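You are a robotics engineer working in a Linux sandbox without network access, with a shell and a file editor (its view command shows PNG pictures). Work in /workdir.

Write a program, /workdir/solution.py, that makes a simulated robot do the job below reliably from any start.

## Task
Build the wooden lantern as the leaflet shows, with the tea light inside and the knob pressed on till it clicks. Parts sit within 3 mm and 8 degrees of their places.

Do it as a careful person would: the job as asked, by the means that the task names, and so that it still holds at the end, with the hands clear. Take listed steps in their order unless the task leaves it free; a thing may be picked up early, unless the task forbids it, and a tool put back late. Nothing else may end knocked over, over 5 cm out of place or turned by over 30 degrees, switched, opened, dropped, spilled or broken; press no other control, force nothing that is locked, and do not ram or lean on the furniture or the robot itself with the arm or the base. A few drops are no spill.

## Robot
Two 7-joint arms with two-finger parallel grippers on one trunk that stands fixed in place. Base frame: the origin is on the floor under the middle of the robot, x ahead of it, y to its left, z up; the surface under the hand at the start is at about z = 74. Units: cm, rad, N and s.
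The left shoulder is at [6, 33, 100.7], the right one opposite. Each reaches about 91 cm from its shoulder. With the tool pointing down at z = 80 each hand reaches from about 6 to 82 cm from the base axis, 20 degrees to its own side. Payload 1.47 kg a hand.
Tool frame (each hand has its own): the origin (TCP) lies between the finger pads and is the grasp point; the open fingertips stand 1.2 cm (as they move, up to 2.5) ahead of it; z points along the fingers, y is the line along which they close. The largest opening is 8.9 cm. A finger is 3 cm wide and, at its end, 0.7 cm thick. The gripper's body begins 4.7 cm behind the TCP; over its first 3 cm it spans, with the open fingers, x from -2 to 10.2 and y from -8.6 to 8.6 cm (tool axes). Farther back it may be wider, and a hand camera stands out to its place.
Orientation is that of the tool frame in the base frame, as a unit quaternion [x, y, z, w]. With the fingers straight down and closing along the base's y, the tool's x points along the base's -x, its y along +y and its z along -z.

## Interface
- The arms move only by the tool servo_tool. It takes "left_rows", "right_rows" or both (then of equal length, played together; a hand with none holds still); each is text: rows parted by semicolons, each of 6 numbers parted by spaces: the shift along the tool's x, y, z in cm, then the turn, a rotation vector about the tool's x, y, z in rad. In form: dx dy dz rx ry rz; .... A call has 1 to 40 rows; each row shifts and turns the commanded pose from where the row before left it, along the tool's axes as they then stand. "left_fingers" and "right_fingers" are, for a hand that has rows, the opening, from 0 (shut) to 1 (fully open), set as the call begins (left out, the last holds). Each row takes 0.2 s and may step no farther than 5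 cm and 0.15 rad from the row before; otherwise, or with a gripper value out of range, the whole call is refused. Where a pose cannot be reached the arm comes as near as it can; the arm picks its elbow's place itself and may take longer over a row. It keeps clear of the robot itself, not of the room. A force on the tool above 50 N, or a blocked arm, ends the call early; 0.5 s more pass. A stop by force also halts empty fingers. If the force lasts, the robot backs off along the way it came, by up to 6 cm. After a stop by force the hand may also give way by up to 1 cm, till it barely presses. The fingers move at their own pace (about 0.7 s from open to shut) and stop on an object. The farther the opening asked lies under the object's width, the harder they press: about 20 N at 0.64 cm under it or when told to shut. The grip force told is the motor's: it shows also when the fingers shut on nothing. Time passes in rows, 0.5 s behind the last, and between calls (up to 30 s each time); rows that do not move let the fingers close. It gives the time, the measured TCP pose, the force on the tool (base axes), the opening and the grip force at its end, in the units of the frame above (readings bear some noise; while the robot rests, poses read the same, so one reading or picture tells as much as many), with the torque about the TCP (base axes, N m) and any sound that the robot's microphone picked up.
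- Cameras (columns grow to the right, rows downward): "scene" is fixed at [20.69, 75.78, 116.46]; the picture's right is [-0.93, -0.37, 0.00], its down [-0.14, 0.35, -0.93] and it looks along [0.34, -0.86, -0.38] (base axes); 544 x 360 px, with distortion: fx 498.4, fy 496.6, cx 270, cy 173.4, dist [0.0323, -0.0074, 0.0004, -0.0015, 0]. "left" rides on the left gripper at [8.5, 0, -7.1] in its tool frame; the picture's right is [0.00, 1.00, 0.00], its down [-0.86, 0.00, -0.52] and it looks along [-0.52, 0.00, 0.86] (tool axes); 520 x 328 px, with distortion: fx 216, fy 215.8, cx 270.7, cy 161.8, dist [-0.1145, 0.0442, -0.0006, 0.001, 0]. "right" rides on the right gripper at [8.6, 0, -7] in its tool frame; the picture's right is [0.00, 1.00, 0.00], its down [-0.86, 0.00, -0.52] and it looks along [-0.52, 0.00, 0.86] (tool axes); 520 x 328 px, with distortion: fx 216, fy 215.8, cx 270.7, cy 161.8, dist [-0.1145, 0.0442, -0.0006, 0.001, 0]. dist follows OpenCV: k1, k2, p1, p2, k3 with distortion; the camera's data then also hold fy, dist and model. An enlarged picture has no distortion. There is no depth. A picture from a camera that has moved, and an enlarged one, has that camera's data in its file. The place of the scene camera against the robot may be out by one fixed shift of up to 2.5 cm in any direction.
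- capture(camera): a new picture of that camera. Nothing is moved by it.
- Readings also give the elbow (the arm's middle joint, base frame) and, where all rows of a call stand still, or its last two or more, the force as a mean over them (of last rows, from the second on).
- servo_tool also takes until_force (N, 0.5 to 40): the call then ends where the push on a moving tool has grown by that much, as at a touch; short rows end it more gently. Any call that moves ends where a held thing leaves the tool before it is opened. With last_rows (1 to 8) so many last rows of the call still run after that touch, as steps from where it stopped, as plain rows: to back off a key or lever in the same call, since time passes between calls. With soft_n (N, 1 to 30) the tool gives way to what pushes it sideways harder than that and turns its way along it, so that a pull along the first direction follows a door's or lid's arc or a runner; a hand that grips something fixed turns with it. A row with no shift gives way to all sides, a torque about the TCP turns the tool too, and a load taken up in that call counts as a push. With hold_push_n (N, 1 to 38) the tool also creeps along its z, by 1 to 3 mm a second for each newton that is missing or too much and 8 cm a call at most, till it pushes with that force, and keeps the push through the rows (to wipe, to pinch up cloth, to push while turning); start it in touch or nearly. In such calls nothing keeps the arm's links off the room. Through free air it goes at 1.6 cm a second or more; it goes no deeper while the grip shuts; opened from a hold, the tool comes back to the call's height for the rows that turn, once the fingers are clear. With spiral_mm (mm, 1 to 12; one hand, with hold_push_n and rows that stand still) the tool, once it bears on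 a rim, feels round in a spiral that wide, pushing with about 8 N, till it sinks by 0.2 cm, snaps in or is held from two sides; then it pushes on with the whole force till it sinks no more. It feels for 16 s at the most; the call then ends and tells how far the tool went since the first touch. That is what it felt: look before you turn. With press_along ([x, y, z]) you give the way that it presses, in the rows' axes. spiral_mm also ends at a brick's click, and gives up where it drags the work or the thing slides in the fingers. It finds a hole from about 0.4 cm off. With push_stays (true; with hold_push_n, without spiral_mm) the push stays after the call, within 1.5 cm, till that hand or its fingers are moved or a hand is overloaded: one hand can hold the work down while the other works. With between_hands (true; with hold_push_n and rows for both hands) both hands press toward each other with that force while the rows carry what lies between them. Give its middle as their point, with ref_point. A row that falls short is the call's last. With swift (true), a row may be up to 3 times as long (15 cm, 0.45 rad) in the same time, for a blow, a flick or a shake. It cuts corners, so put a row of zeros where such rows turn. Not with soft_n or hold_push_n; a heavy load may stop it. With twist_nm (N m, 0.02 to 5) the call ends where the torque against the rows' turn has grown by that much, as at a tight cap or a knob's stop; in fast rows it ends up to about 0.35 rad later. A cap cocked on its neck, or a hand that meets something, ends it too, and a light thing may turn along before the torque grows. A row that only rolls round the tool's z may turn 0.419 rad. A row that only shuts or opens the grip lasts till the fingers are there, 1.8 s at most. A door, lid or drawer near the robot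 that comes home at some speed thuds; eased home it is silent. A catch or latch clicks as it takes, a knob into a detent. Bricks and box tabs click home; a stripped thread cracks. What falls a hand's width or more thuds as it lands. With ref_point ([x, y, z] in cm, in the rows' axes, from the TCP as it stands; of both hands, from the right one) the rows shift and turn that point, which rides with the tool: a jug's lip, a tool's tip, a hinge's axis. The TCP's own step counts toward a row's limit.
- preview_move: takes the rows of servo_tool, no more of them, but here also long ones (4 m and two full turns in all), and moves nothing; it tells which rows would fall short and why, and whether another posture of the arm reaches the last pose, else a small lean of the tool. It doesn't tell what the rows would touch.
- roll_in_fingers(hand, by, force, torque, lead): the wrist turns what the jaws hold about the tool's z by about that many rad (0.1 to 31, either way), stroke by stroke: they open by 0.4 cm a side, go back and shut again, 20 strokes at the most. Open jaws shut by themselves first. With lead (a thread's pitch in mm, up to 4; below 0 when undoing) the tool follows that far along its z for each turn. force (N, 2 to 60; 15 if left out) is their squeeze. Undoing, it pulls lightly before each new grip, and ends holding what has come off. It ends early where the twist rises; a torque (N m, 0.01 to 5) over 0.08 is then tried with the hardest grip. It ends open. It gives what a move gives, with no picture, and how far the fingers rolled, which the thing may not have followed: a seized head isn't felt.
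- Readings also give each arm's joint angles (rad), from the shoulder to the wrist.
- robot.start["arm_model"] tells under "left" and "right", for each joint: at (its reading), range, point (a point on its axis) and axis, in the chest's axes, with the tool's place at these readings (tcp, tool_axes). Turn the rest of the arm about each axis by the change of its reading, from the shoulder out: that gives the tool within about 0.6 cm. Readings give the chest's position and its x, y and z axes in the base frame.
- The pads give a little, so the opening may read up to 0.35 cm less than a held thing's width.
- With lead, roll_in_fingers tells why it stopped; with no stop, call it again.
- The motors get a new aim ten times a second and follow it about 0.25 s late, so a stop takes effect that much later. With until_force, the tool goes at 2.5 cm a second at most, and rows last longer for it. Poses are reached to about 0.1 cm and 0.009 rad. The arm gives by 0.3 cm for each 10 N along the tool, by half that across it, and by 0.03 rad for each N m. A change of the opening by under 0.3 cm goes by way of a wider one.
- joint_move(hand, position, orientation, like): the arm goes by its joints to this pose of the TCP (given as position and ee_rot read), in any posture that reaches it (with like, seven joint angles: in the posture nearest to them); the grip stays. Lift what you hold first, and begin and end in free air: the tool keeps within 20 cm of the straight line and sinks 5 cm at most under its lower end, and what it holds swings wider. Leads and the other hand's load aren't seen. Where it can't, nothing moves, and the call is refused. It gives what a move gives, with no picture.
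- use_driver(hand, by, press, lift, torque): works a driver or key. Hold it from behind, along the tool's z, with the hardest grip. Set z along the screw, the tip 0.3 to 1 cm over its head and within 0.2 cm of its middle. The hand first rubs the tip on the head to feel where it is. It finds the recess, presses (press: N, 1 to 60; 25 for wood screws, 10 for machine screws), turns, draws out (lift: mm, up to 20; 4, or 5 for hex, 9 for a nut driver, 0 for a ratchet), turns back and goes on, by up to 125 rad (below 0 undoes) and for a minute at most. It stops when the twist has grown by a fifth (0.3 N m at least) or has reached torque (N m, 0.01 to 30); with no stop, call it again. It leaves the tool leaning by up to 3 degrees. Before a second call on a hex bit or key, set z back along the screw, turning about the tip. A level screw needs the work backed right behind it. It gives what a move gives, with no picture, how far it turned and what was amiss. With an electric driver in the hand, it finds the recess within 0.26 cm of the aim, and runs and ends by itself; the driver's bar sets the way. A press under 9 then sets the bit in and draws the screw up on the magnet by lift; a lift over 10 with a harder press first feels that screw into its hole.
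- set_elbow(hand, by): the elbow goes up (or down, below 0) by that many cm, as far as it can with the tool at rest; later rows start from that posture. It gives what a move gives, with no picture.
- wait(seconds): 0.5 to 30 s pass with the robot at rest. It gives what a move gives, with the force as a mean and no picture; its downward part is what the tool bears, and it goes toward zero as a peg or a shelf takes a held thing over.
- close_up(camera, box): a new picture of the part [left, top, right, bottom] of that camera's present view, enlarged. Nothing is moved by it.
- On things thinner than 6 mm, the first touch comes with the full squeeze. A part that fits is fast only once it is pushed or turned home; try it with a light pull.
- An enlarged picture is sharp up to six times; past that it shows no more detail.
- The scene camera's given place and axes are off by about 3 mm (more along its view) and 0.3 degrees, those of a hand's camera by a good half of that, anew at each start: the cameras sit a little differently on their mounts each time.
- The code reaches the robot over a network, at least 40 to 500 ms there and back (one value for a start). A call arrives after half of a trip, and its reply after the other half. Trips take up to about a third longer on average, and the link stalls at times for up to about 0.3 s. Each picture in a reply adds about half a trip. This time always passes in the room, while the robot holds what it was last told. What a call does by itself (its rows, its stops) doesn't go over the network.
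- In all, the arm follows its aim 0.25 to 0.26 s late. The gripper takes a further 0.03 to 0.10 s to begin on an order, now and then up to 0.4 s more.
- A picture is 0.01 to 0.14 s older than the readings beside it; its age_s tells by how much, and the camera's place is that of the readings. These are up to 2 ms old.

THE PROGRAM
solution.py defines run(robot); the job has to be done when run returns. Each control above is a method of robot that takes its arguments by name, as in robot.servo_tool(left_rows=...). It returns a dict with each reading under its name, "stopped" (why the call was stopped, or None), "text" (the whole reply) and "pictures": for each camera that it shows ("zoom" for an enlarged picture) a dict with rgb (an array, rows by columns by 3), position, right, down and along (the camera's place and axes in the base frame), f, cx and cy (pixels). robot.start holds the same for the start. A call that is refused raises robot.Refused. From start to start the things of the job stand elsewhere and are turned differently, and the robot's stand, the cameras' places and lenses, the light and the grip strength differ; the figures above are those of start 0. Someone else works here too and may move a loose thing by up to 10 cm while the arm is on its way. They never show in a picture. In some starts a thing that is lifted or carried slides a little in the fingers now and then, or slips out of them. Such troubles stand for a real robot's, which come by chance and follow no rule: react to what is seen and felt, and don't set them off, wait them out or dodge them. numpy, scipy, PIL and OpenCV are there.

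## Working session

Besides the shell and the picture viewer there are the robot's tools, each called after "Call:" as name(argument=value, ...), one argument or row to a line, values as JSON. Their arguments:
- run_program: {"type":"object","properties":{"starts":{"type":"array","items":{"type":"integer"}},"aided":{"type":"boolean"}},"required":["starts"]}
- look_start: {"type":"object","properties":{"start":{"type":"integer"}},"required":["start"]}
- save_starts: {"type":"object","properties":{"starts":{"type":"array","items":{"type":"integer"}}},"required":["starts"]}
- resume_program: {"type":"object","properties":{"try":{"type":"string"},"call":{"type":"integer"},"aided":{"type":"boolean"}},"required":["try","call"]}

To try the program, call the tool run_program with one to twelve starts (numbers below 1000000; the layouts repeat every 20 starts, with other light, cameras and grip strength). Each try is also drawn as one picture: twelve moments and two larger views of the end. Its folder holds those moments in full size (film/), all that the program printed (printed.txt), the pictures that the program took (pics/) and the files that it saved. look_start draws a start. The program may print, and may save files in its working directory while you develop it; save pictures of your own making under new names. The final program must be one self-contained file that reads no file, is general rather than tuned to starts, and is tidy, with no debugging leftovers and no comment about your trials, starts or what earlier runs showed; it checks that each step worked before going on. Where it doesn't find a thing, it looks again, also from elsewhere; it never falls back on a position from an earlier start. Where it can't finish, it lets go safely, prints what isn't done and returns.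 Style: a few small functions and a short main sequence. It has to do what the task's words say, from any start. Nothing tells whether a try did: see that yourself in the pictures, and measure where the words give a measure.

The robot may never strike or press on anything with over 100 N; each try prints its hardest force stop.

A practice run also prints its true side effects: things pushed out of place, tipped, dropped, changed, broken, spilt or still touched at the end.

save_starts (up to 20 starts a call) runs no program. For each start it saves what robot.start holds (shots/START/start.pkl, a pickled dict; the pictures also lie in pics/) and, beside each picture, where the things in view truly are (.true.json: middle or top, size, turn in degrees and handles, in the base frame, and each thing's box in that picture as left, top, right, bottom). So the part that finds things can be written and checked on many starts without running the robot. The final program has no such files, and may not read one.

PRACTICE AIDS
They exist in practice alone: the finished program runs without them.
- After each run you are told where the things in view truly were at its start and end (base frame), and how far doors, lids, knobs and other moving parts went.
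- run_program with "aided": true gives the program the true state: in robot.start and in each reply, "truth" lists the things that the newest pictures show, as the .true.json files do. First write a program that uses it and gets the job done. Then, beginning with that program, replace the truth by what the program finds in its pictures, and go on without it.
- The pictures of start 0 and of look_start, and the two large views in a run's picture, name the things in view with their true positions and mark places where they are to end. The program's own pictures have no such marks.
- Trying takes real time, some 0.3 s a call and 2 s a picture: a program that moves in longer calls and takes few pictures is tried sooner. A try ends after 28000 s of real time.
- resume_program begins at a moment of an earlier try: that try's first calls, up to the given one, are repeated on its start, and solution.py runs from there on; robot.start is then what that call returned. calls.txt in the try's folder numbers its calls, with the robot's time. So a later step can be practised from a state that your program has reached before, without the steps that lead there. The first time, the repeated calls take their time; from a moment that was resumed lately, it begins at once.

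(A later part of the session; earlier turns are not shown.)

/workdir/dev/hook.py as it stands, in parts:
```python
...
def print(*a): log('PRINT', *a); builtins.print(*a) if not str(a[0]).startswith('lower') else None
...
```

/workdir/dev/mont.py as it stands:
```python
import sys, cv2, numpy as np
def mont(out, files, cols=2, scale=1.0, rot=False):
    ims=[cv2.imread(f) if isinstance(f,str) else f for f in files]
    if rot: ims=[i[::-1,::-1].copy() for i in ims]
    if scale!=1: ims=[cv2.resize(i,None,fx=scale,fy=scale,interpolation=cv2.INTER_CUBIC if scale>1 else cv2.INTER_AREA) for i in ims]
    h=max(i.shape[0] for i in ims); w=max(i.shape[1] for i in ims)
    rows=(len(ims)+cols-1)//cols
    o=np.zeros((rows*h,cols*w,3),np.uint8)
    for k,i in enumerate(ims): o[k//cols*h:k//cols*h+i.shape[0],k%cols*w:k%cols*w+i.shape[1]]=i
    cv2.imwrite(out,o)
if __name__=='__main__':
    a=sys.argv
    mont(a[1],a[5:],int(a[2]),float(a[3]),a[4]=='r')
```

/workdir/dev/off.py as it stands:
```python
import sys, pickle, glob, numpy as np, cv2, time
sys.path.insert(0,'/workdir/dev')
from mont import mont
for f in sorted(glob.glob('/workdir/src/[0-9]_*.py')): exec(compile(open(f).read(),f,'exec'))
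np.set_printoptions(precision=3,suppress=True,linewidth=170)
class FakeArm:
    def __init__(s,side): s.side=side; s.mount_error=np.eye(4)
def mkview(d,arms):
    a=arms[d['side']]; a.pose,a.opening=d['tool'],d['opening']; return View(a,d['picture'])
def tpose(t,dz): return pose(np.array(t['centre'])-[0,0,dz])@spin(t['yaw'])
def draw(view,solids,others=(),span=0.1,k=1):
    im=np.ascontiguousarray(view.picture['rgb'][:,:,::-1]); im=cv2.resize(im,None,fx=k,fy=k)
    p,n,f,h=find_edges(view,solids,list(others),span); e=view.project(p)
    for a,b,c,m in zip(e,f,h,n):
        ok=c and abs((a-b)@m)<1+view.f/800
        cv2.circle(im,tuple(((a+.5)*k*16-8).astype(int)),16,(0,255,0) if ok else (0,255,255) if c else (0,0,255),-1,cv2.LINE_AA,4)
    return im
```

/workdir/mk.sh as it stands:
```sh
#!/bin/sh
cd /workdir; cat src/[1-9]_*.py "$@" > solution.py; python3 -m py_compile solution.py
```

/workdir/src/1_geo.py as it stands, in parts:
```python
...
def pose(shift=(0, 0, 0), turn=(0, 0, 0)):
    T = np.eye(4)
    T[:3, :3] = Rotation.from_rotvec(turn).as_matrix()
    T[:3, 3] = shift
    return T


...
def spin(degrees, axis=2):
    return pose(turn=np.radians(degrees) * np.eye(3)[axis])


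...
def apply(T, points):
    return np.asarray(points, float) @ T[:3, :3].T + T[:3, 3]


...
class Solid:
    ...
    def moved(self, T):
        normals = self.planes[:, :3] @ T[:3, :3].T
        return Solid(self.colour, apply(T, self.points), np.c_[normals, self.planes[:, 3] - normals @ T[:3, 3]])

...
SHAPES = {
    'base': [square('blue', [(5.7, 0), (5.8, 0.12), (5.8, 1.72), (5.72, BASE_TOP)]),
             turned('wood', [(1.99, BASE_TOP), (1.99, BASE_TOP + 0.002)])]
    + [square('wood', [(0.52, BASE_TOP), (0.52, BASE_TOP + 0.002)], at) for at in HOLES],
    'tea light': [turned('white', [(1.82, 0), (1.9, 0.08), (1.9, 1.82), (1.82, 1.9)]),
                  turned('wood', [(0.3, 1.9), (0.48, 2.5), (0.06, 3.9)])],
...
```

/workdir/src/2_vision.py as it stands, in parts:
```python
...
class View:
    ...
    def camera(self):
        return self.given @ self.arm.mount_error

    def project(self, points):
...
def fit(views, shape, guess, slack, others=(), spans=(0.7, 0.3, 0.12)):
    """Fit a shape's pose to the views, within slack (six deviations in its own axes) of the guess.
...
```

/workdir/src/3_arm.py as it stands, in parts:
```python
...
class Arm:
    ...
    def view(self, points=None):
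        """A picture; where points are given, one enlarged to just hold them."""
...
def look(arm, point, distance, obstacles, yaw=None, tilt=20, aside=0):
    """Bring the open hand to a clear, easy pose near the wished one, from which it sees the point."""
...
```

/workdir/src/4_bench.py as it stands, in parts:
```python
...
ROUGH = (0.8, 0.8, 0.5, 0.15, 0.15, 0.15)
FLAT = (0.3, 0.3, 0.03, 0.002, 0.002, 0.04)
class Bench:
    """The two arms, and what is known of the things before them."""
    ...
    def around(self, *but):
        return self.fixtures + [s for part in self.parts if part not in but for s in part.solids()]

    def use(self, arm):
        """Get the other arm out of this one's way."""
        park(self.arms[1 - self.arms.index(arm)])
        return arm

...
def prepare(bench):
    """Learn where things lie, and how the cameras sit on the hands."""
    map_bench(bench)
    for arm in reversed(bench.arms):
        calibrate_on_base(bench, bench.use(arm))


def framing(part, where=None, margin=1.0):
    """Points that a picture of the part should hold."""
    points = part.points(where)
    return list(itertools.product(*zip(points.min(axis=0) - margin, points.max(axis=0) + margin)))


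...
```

View /workdir/start0/pics/000_scene.png

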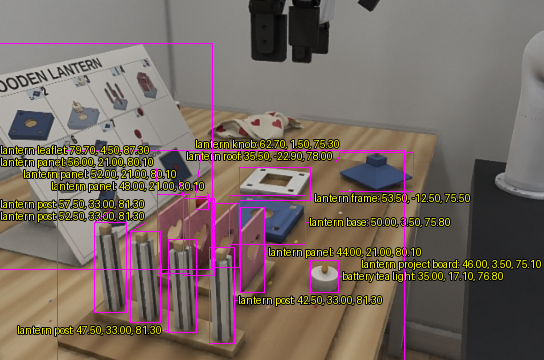

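View /workdir/runs/011_start8/film.png

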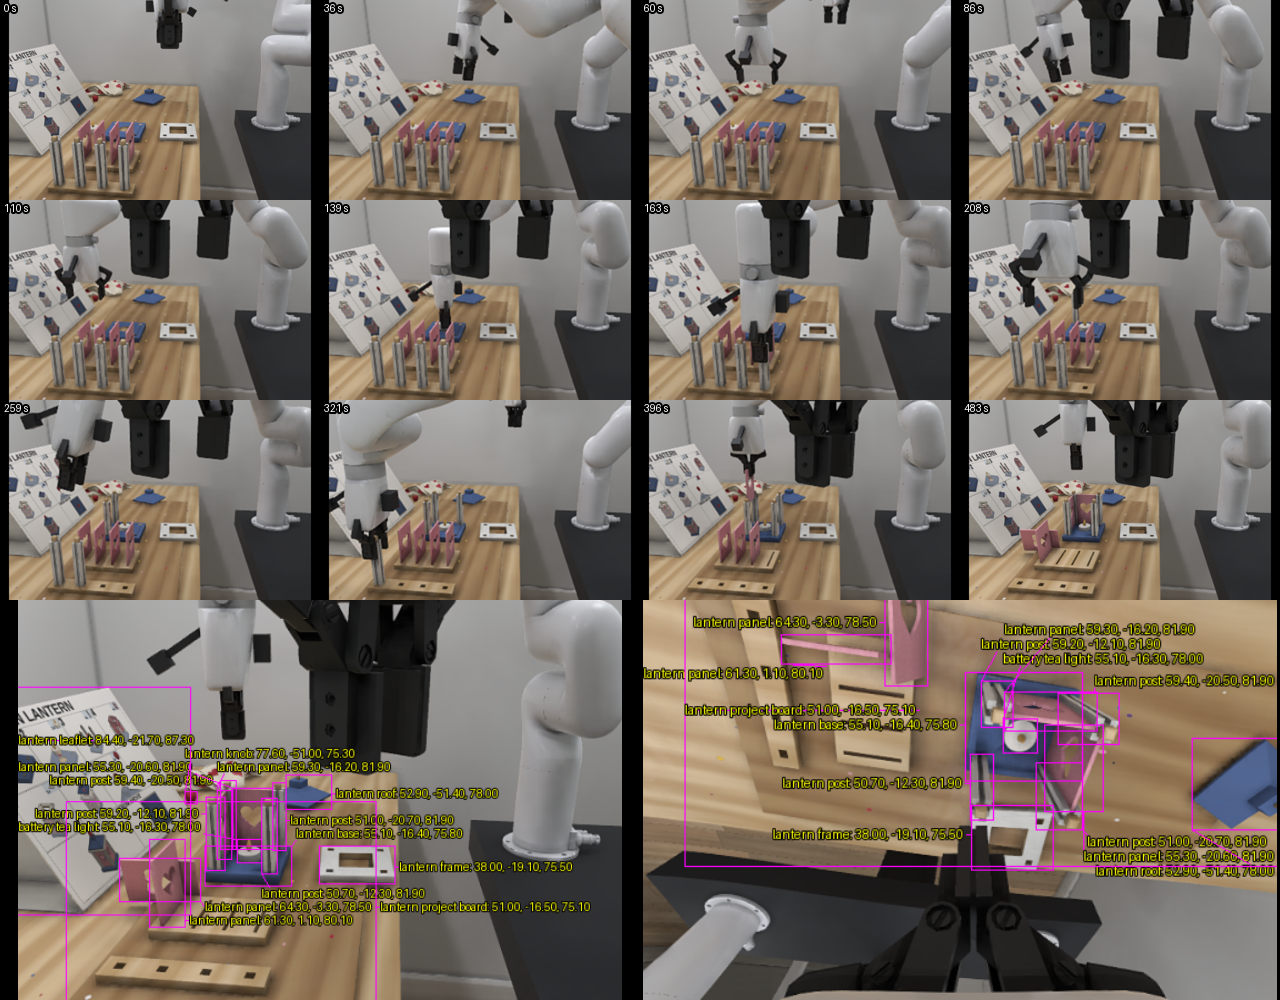

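```bash
cd /workdir; tail -5 runs/011_start8/trace.txt; tail -22 runs/011_start8/log.txt | cut -c1-220; tail -5 runs/011_start0/trace.txt; cat runs/013_start14/printed.txt | tail -20 | cut -c1-250
```

```text
297 475.0 servo r move settle [56.96, 0.92, 84.97] F [-0.5, 0.4, 0.2] w 2.37 0.0 q [ 0.35  0.62  0.3   1.55 -0.2   1.   -0.86] e [ 25. -24. 122.]
298 476.0 servo r move settle [56.94, 1.04, 85.09] F [0.9, 0.7, -0.3] w 2.37 0.0 q [ 0.35  0.62  0.3   1.55 -0.2   1.   -0.87] e [ 25. -24. 122.]
299 477.3 servo r grip take [56.96, 1.11, 85.07] F [-0.1, 0.5, 0.1] w 0.39 25.4 q [ 0.35  0.62  0.3   1.55 -0.21  1.   -0.86] e [ 25. -24. 122.]
300 479.4 servo r glide take [56.96, 1.14, 87.15] F [0.3, -0.5, -0.2] w 0.39 25.5 q [ 0.35  0.59  0.31  1.52 -0.2   1.05 -0.87] e [ 25. -24. 122.]
301 483.3 servo r glide travel [55.08, -10.91, 99.92] F [0.2, -0.8, -0.3] w 0.0 23.0 q [ 0.32  0.21  0.12  1.68 -0.03  1.24  0.27] e [ 16. -29. 128.]
[483]   SOUND ['heard: thud'] ['heard']
[483] Traceback (most recent call last):
  File "solution.py", line 948, in run
    try: _run(_Robot(robot))
         ~~~~^^^^^^^^^^^^^^^
  File "solution.py", line 892, in run
    install(bench, kind, seat)
    ~~~~~~~^^^^^^^^^^^^^^^^^^^
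  File "solution.py", line 864, in install
    home = press_home(way.arm, part, enter(bench, part, way))
                                     ~~~~~^^^^^^^^^^^^^^^^^^
  File "solution.py", line 809, in enter
    arm.travel(hover, hover[2, 3] if norm(hover - arm.aim) < 4 else carry_level(bench, part, way.grasp))
    ~~~~~~~~~~^^^^^^^^^^^^^^^^^^^^^^^^^^^^^^^^^^^^^^^^^^^^^^^^^^^^^^^^^^^^^^^^^^^^^^^^^^^^^^^^^^^^^^^^^^
  File "solution.py", line 496, in travel
    self.glide(poses, opening)
    ~~~~~~~~~~^^^^^^^^^^^^^^^^
  File "solution.py", line 463, in glide
    raise Trouble(f'the {self.side} arm was stopped on its way: ' + self.reading['stopped'])
<run_path>.Trouble: the right arm was stopped on its way: stopped in row 16 (right hand): the held thing left the tool; the commanded pose is now the measured one

[483] end real 463 cpu 18
116 191.3 servo l move take [47.63, 33.1, 85.98] F [0.3, 0.2, 0.9] w 3.76 0.0 q [-0.01 -0.02  0.01  2.4  -0.    0.76  0.  ] e [ 11.  33. 130.]
117 192.1 servo l move settle [47.62, 33.11, 85.96] F [0.2, 0.1, -0.1] w 3.76 0.0 q [-0.01 -0.02  0.01  2.4  -0.    0.76  0.  ] e [ 10.  33. 130.]
118 193.1 servo l grip take [47.62, 33.1, 85.97] F [-0.1, 0.5, 0.8] w 1.79 19.9 q [-0.01 -0.02  0.01  2.4  -0.    0.76  0.  ] e [ 10.  33. 130.]
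119 195.1 servo l glide take [47.62, 33.05, 87.93] F [-0.1, -0.3, 0.0] w 1.79 20.1 q [-0.01 -0.06  0.01  2.37 -0.    0.82  0.  ] e [ 10.  33. 130.]
120 197.8 servo l glide travel [53.07, 10.74, 100.67] F [-0.1, -1.9, -1.1] w 0.0 16.0 q [ 0.21  0.15  0.26  1.74 -0.04  1.25  0.46] e [ 15.  30. 129.]
Traceback (most recent call last):
  File "solution.py", line 902, in run
    L.travel(looking_at((56,6,81),20,yaw,tilt),100); D.append(dump(L.view(np.array(framing(P)))))
    ~~~~~~~~^^^^^^^^^^^^^^^^^^^^^^^^^^^^^^^^^^^^^^^
  File "solution.py", line 505, in travel
    raise Trouble(f'the {self.side} arm does not get to where it should')
<run_path>.Trouble: the left arm does not get to where it should
```

```bash
cd /workdir; cat > dev/x3.py <<'E'
import pickle
def run(robot):
    def dump(v): return dict(side=v.arm.side,picture=v.picture,tool=v.tool,opening=v.opening,mount=v.arm.mount_error)
    b=Bench(robot); prepare(b); R,L=b.arms; D=[]
    print(robot.start['arm_model']['right'])
    K=[p for p in b.parts if p.kind=='knob'][0]
    for yaw,tilt in((270,60),(180,15),(270,35),(90,50),(150,50),(270,75)):
        try:
            look(R,apply(K.pose,(0,0,1.3)),18,b.around(),yaw,tilt); D.append(dump(R.view(np.array(framing(K)))))
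        except Trouble as t: print(t)
    r=robot.preview_move(right_rows='0 0 -10 0 0 0;0 0 -60 0 0 0'); print({k:v for k,v in r.items()})
    r=robot.preview_move(right_rows='0 0 -3 0 0 0'); print({k:v for k,v in r.items()})
    b.use(L); P=max([p for p in b.parts if p.kind=='panel'],key=lambda p:p.pose[0,3]); Q=min([p for p in b.parts if p.kind=='panel'],key=lambda p:p.pose[0,3])
    for p,yaw,tilt in((P,140,55),(P,180,45),(Q,20,55),(Q,40,60)):
        try:
            look(L,apply(p.pose,(0,0,5.5)),20,b.around(),yaw,tilt); D.append(dump(L.view(np.array(framing(p)))))
        except Trouble as t: print(t)
    pickle.dump(dict(D=D,parts=[(p.kind,p.pose) for p in b.parts]),open('data.pkl','wb'))
E
./mk.sh dev/x3.py
```

```text
(no output)
```

Call:
run_program(
  starts=[14],
)

```text
start 14: the program ran to its end; ended at 193 s after 100 calls; force stops 0; side effects: none; picture: runs/014_start14/film.png
truly, at the start (base frame, cm): battery tea light middle [32.0, -4.1, 76.8], turned -140.0 degrees; lantern post middle [42.5, 18.0, 81.3], turned -90.0 degrees; lantern post middle [47.5, 18.0, 81.3], turned -90.0 degrees; lantern post middle [52.5, 18.0, 81.3], turned -90.0 degrees; lantern post middle [57.5, 18.0, 81.3], turned -90.0 degrees; lantern panel middle [44.0, 6.0, 80.1], turned -90.0 degrees; lantern panel middle [48.0, 6.0, 80.1], turned -90.0 degrees; lantern panel middle [52.0, 6.0, 80.1], turned -90.0 degrees; lantern panel middle [56.0, 6.0, 80.1], turned -90.0 degrees; lantern frame middle [53.5, -27.5, 75.5], turned -86.0 degrees; lantern roof middle [37.0, -25.3, 78.0], turned 18.0 degrees; lantern knob middle [66.1, -37.7, 75.3], turned 13.0 degrees; lantern base middle [50.0, -11.5, 75.8], turned -90.0 degrees; lantern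 project board middle [46.0, -11.5, 75.1], turned -90.0 degrees; lantern leaflet middle [77.2, -21.6, 87.3], turned -88.0 degrees; blue sock middle [69.9, 34.5, 74.4], its own corners (two of the hem, then the upper outer ends) [[55.8, 38.2, 74.5], [69.1, 27.9, 74.5], [85.1, 35.2, 74.6], [82.4, 40.2, 74.7]], the middle of its top edge [67.1, 35.0, 74.1], 100% lying open
truly, at the end (base frame, cm): battery tea light middle [32.0, -4.1, 76.8], turned -140.0 degrees; lantern post middle [42.5, 18.0, 81.3], turned -90.0 degrees; lantern post middle [47.5, 18.0, 81.3], turned -90.0 degrees; lantern post middle [52.5, 18.0, 81.3], turned -90.0 degrees; lantern post middle [57.5, 18.0, 81.3], turned -90.0 degrees; lantern panel middle [44.0, 6.0, 80.1], turned -90.0 degrees; lantern panel middle [48.0, 6.0, 80.1], turned -90.0 degrees; lantern panel middle [52.0, 6.0, 80.1], turned -90.0 degrees; lantern panel middle [56.0, 6.0, 80.1], turned -90.0 degrees; lantern frame middle [53.5, -27.5, 75.5], turned -86.0 degrees; lantern roof middle [37.0, -25.3, 78.0], turned 18.0 degrees; lantern knob middle [66.1, -37.7, 75.3], turned 13.0 degrees; lantern project board middle [46.0, -11.5, 75.1], turned -90.0 degrees; lantern base middle [50.0, -11.5, 75.8], turned -90.0 degrees; lantern leaflet middle [77.2, -21.6, 87.3], turned -88.0 degrees
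{'at': [1.74795, -0.62588, -1.22016, 2.03348, -0.59394, 1.38823, -2.41815], 'range': [[-3.05433, 3.05433], [-2.02458, 2.05949], [-3.05433, 3.05433], [-0.05236, 3.15905], [-3.05433, 3.05433], [-1.65806, 3.10669], [-3.05433, 3.05433]], 'point': [[6.0, -33.0, 0.0], [6.0, -33.0, 0.0], [9.02, -49.9, 23.74], [13.62, -47.59, 24.8], [42.62, -27.78, 24.9], [42.62, -27.78, 24.9], [48.31, -22.75, 15.2]], 'axis': [[0.0, 0.0, 1.0], [-0.9844, -0.1762, 0.0], [0.1032, -0.5767, 0.8104], [-0.4723, 0.6886, 0.5502], [0.7373, 0.6508, -0.1816], [-0.6618, 0.7497, -0.0001], [0.0001, -0.0001, -1.0]], 'slides': [False, False, False, False, False, False, False], 'tcp': [48.32, -22.75, 0.22], 'tool_axes': [[-1.0, 0.0002, -0.0001], [0.0002, 1.0, -0.0001], [0.0001, -0.0001, -1.0]]}
{'stopped': None, 'text': 'right hand would fall short: row 2 (row 2: the arm is stretched; short by 9.8 cm and 0.0 rad; no clear posture reaches the last pose from here)', 'right hand would fall short': 'row 2 (row 2: the arm is stretched; short by 9.8 cm and 0.0 rad; no clear posture reaches the last pose from here)', 'pictures': {}}
{'stopped': None, 'text': 'every row is in reach', 'every row is in reach': '', 'pictures': {}}
```

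```bash
cd /workdir; cat > dev/t7.py <<'E'
from off import *
D=pickle.load(open('/workdir/runs/014_start14/data.pkl','rb')); arms={s:FakeArm(s) for s in('left','right')}
for d in D['D']: arms[d['side']].mount_error=d['mount']
V=[mkview(d,arms) for d in D['D']]
mont('/workdir/v/a.png',[np.ascontiguousarray(v.picture['rgb'][:,:,::-1]) for v in V],3,0.8)
print([ (v.arm.side,v.picture['rgb'].shape,round(v.f),v.camera[:3,2]) for v in V])
E
cd dev; python3 t7.py
```

```text
[('right', (327, 520, 3), 664, array([ 0.553, -0.665, -0.502])), ('right', (327, 520, 3), 859, array([-0.055, -0.001, -0.998])), ('right', (327, 520, 3), 795, array([ 0.192, -0.539, -0.82 ])), ('right', (327, 520, 3), 639, array([ 0.664,  0.379, -0.644])), ('right', (327, 520, 3), 639, array([ 0.664,  0.379, -0.645])), ('right', (327, 520, 3), 678, array([ 0.57 , -0.684, -0.455])), ('left', (327, 520, 3), 398, array([-0.527,  0.442, -0.725])), ('left', (327, 520, 3), 515, array([-0.711,  0.004, -0.703])), ('left', (327, 520, 3), 478, array([ 0.821,  0.004, -0.57 ])), ('left', (327, 520, 3), 394, array([ 0.73 ,  0.613, -0.302]))]
```

View /workdir/v/a.png

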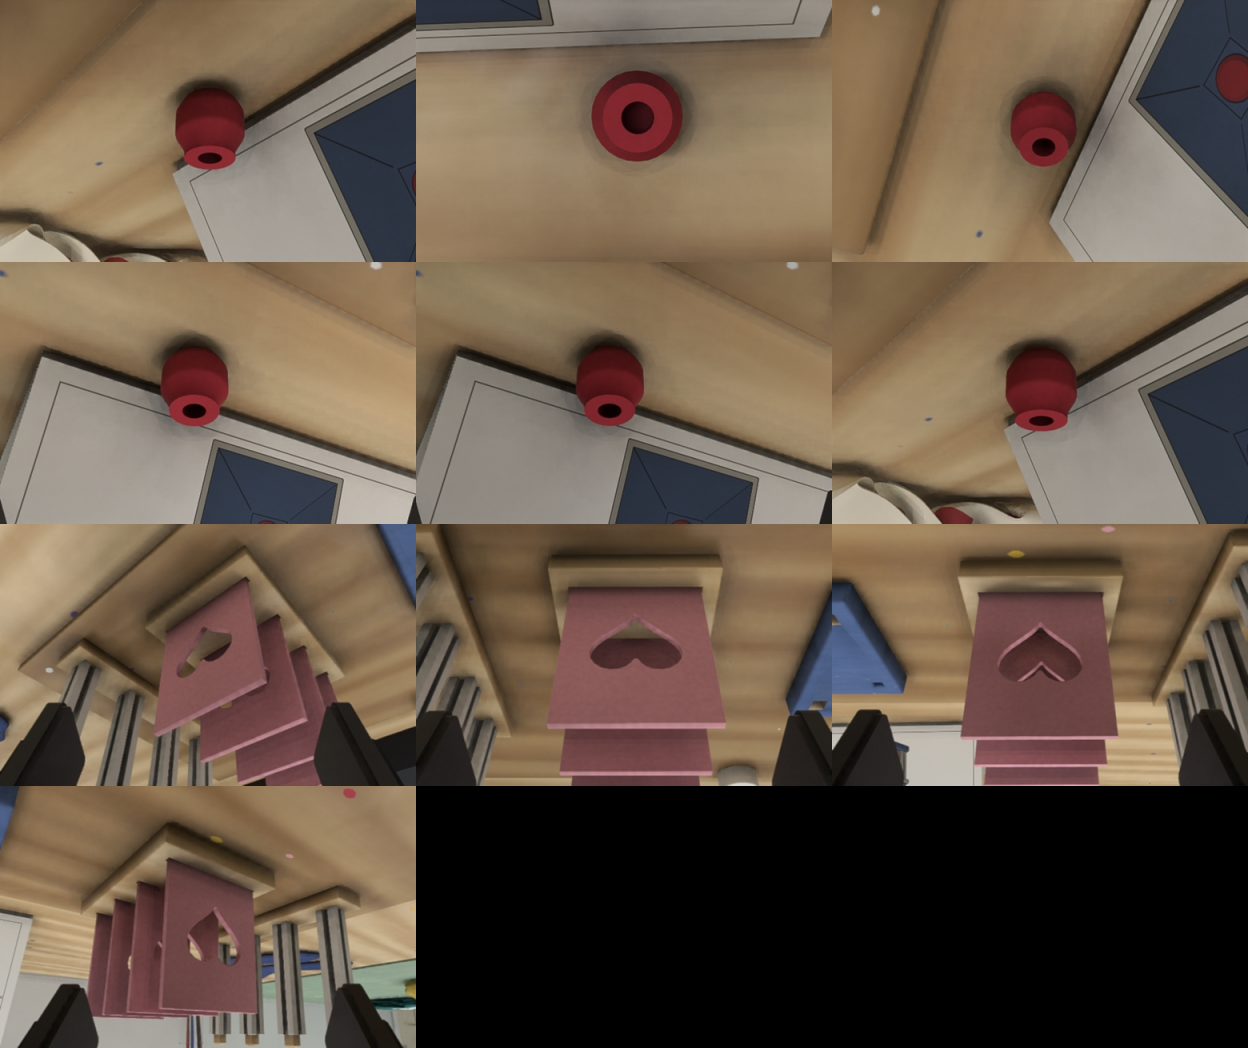

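```bash
cd /workdir; cat > dev/t8.py <<'E'
from off import *
D=pickle.load(open('/workdir/runs/014_start14/data.pkl','rb')); arms={s:FakeArm(s) for s in('left','right')}
for d in D['D']: arms[d['side']].mount_error=d['mount']
V=[mkview(d,arms) for d in D['D']]
K=pose((66.1,-37.7,76.6))@spin(180,0)
w,s=fit(V[:6],SHAPES['knob'],K,ROUGH); print(w,s)
for a in (0,):
    w2,s2=fit(V[:6],SHAPES['knob'],pose((66.1,-37.7,74)),ROUGH); print(w2,s2)
ims=[draw(v,[s.moved(w) for s in SHAPES['knob']],k=3) for v in V[:6]]
def crop(im,v,c,r=170):
    p=(v.project(np.array([c]))[0]*3).astype(int); return im[max(p[1]-r,0):p[1]+r,max(p[0]-r,0):p[0]+r]
ims=[crop(i,v,apply(w,(0,0,1.3))) for i,v in zip(ims,V)]
Ps=[T for k,T in D['parts'] if k=='panel']; Ps.sort(key=lambda T:T[0,3])
for v,T in ((V[7],Ps[3]),(V[8],Ps[0]),(V[9],Ps[0])):
    T,s=fit([v],SHAPES['panel'],T,FLAT,[s.moved(Q) for Q in Ps if Q is not T for s in SHAPES['panel']]); 
    y=0.2*np.sign(apply(inv(T),v.camera[:3,3])[1])
    X,Z=np.meshgrid(np.arange(-4.25,4.25,0.025),np.arange(9.5,1,-0.025))
    px=v.project(apply(T,np.dstack([X,X*0+y,Z]))).astype(np.float32)
    im=cv2.remap(np.ascontiguousarray(v.picture['rgb'][:,:,::-1]),px,None,cv2.INTER_CUBIC)
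    for g in range(-4,5): im[:,int((g+4.25)*40)]//=2
    for g in range(2,10): im[int((9.5-g)*40)]//=2; cv2.putText(im,str(g),(2,int((9.5-g)*40)),0,0.4,(255,255,255))
    ims.append(im)
mont('/workdir/v/a.png',ims,3,1)
E
cd dev; python3 t8.py
```

```text
[[  0.999   0.049  -0.003  66.094]
 [  0.049  -0.999  -0.001 -37.701]
 [ -0.003   0.001  -1.     76.577]
 [  0.      0.      0.      1.   ]] 0.7924528301886793
[[  0.984   0.167   0.058  66.016]
 [ -0.168   0.985   0.026 -37.719]
 [ -0.053  -0.036   0.998  74.186]
 [  0.      0.      0.      1.   ]] 0.5471698113207547
```

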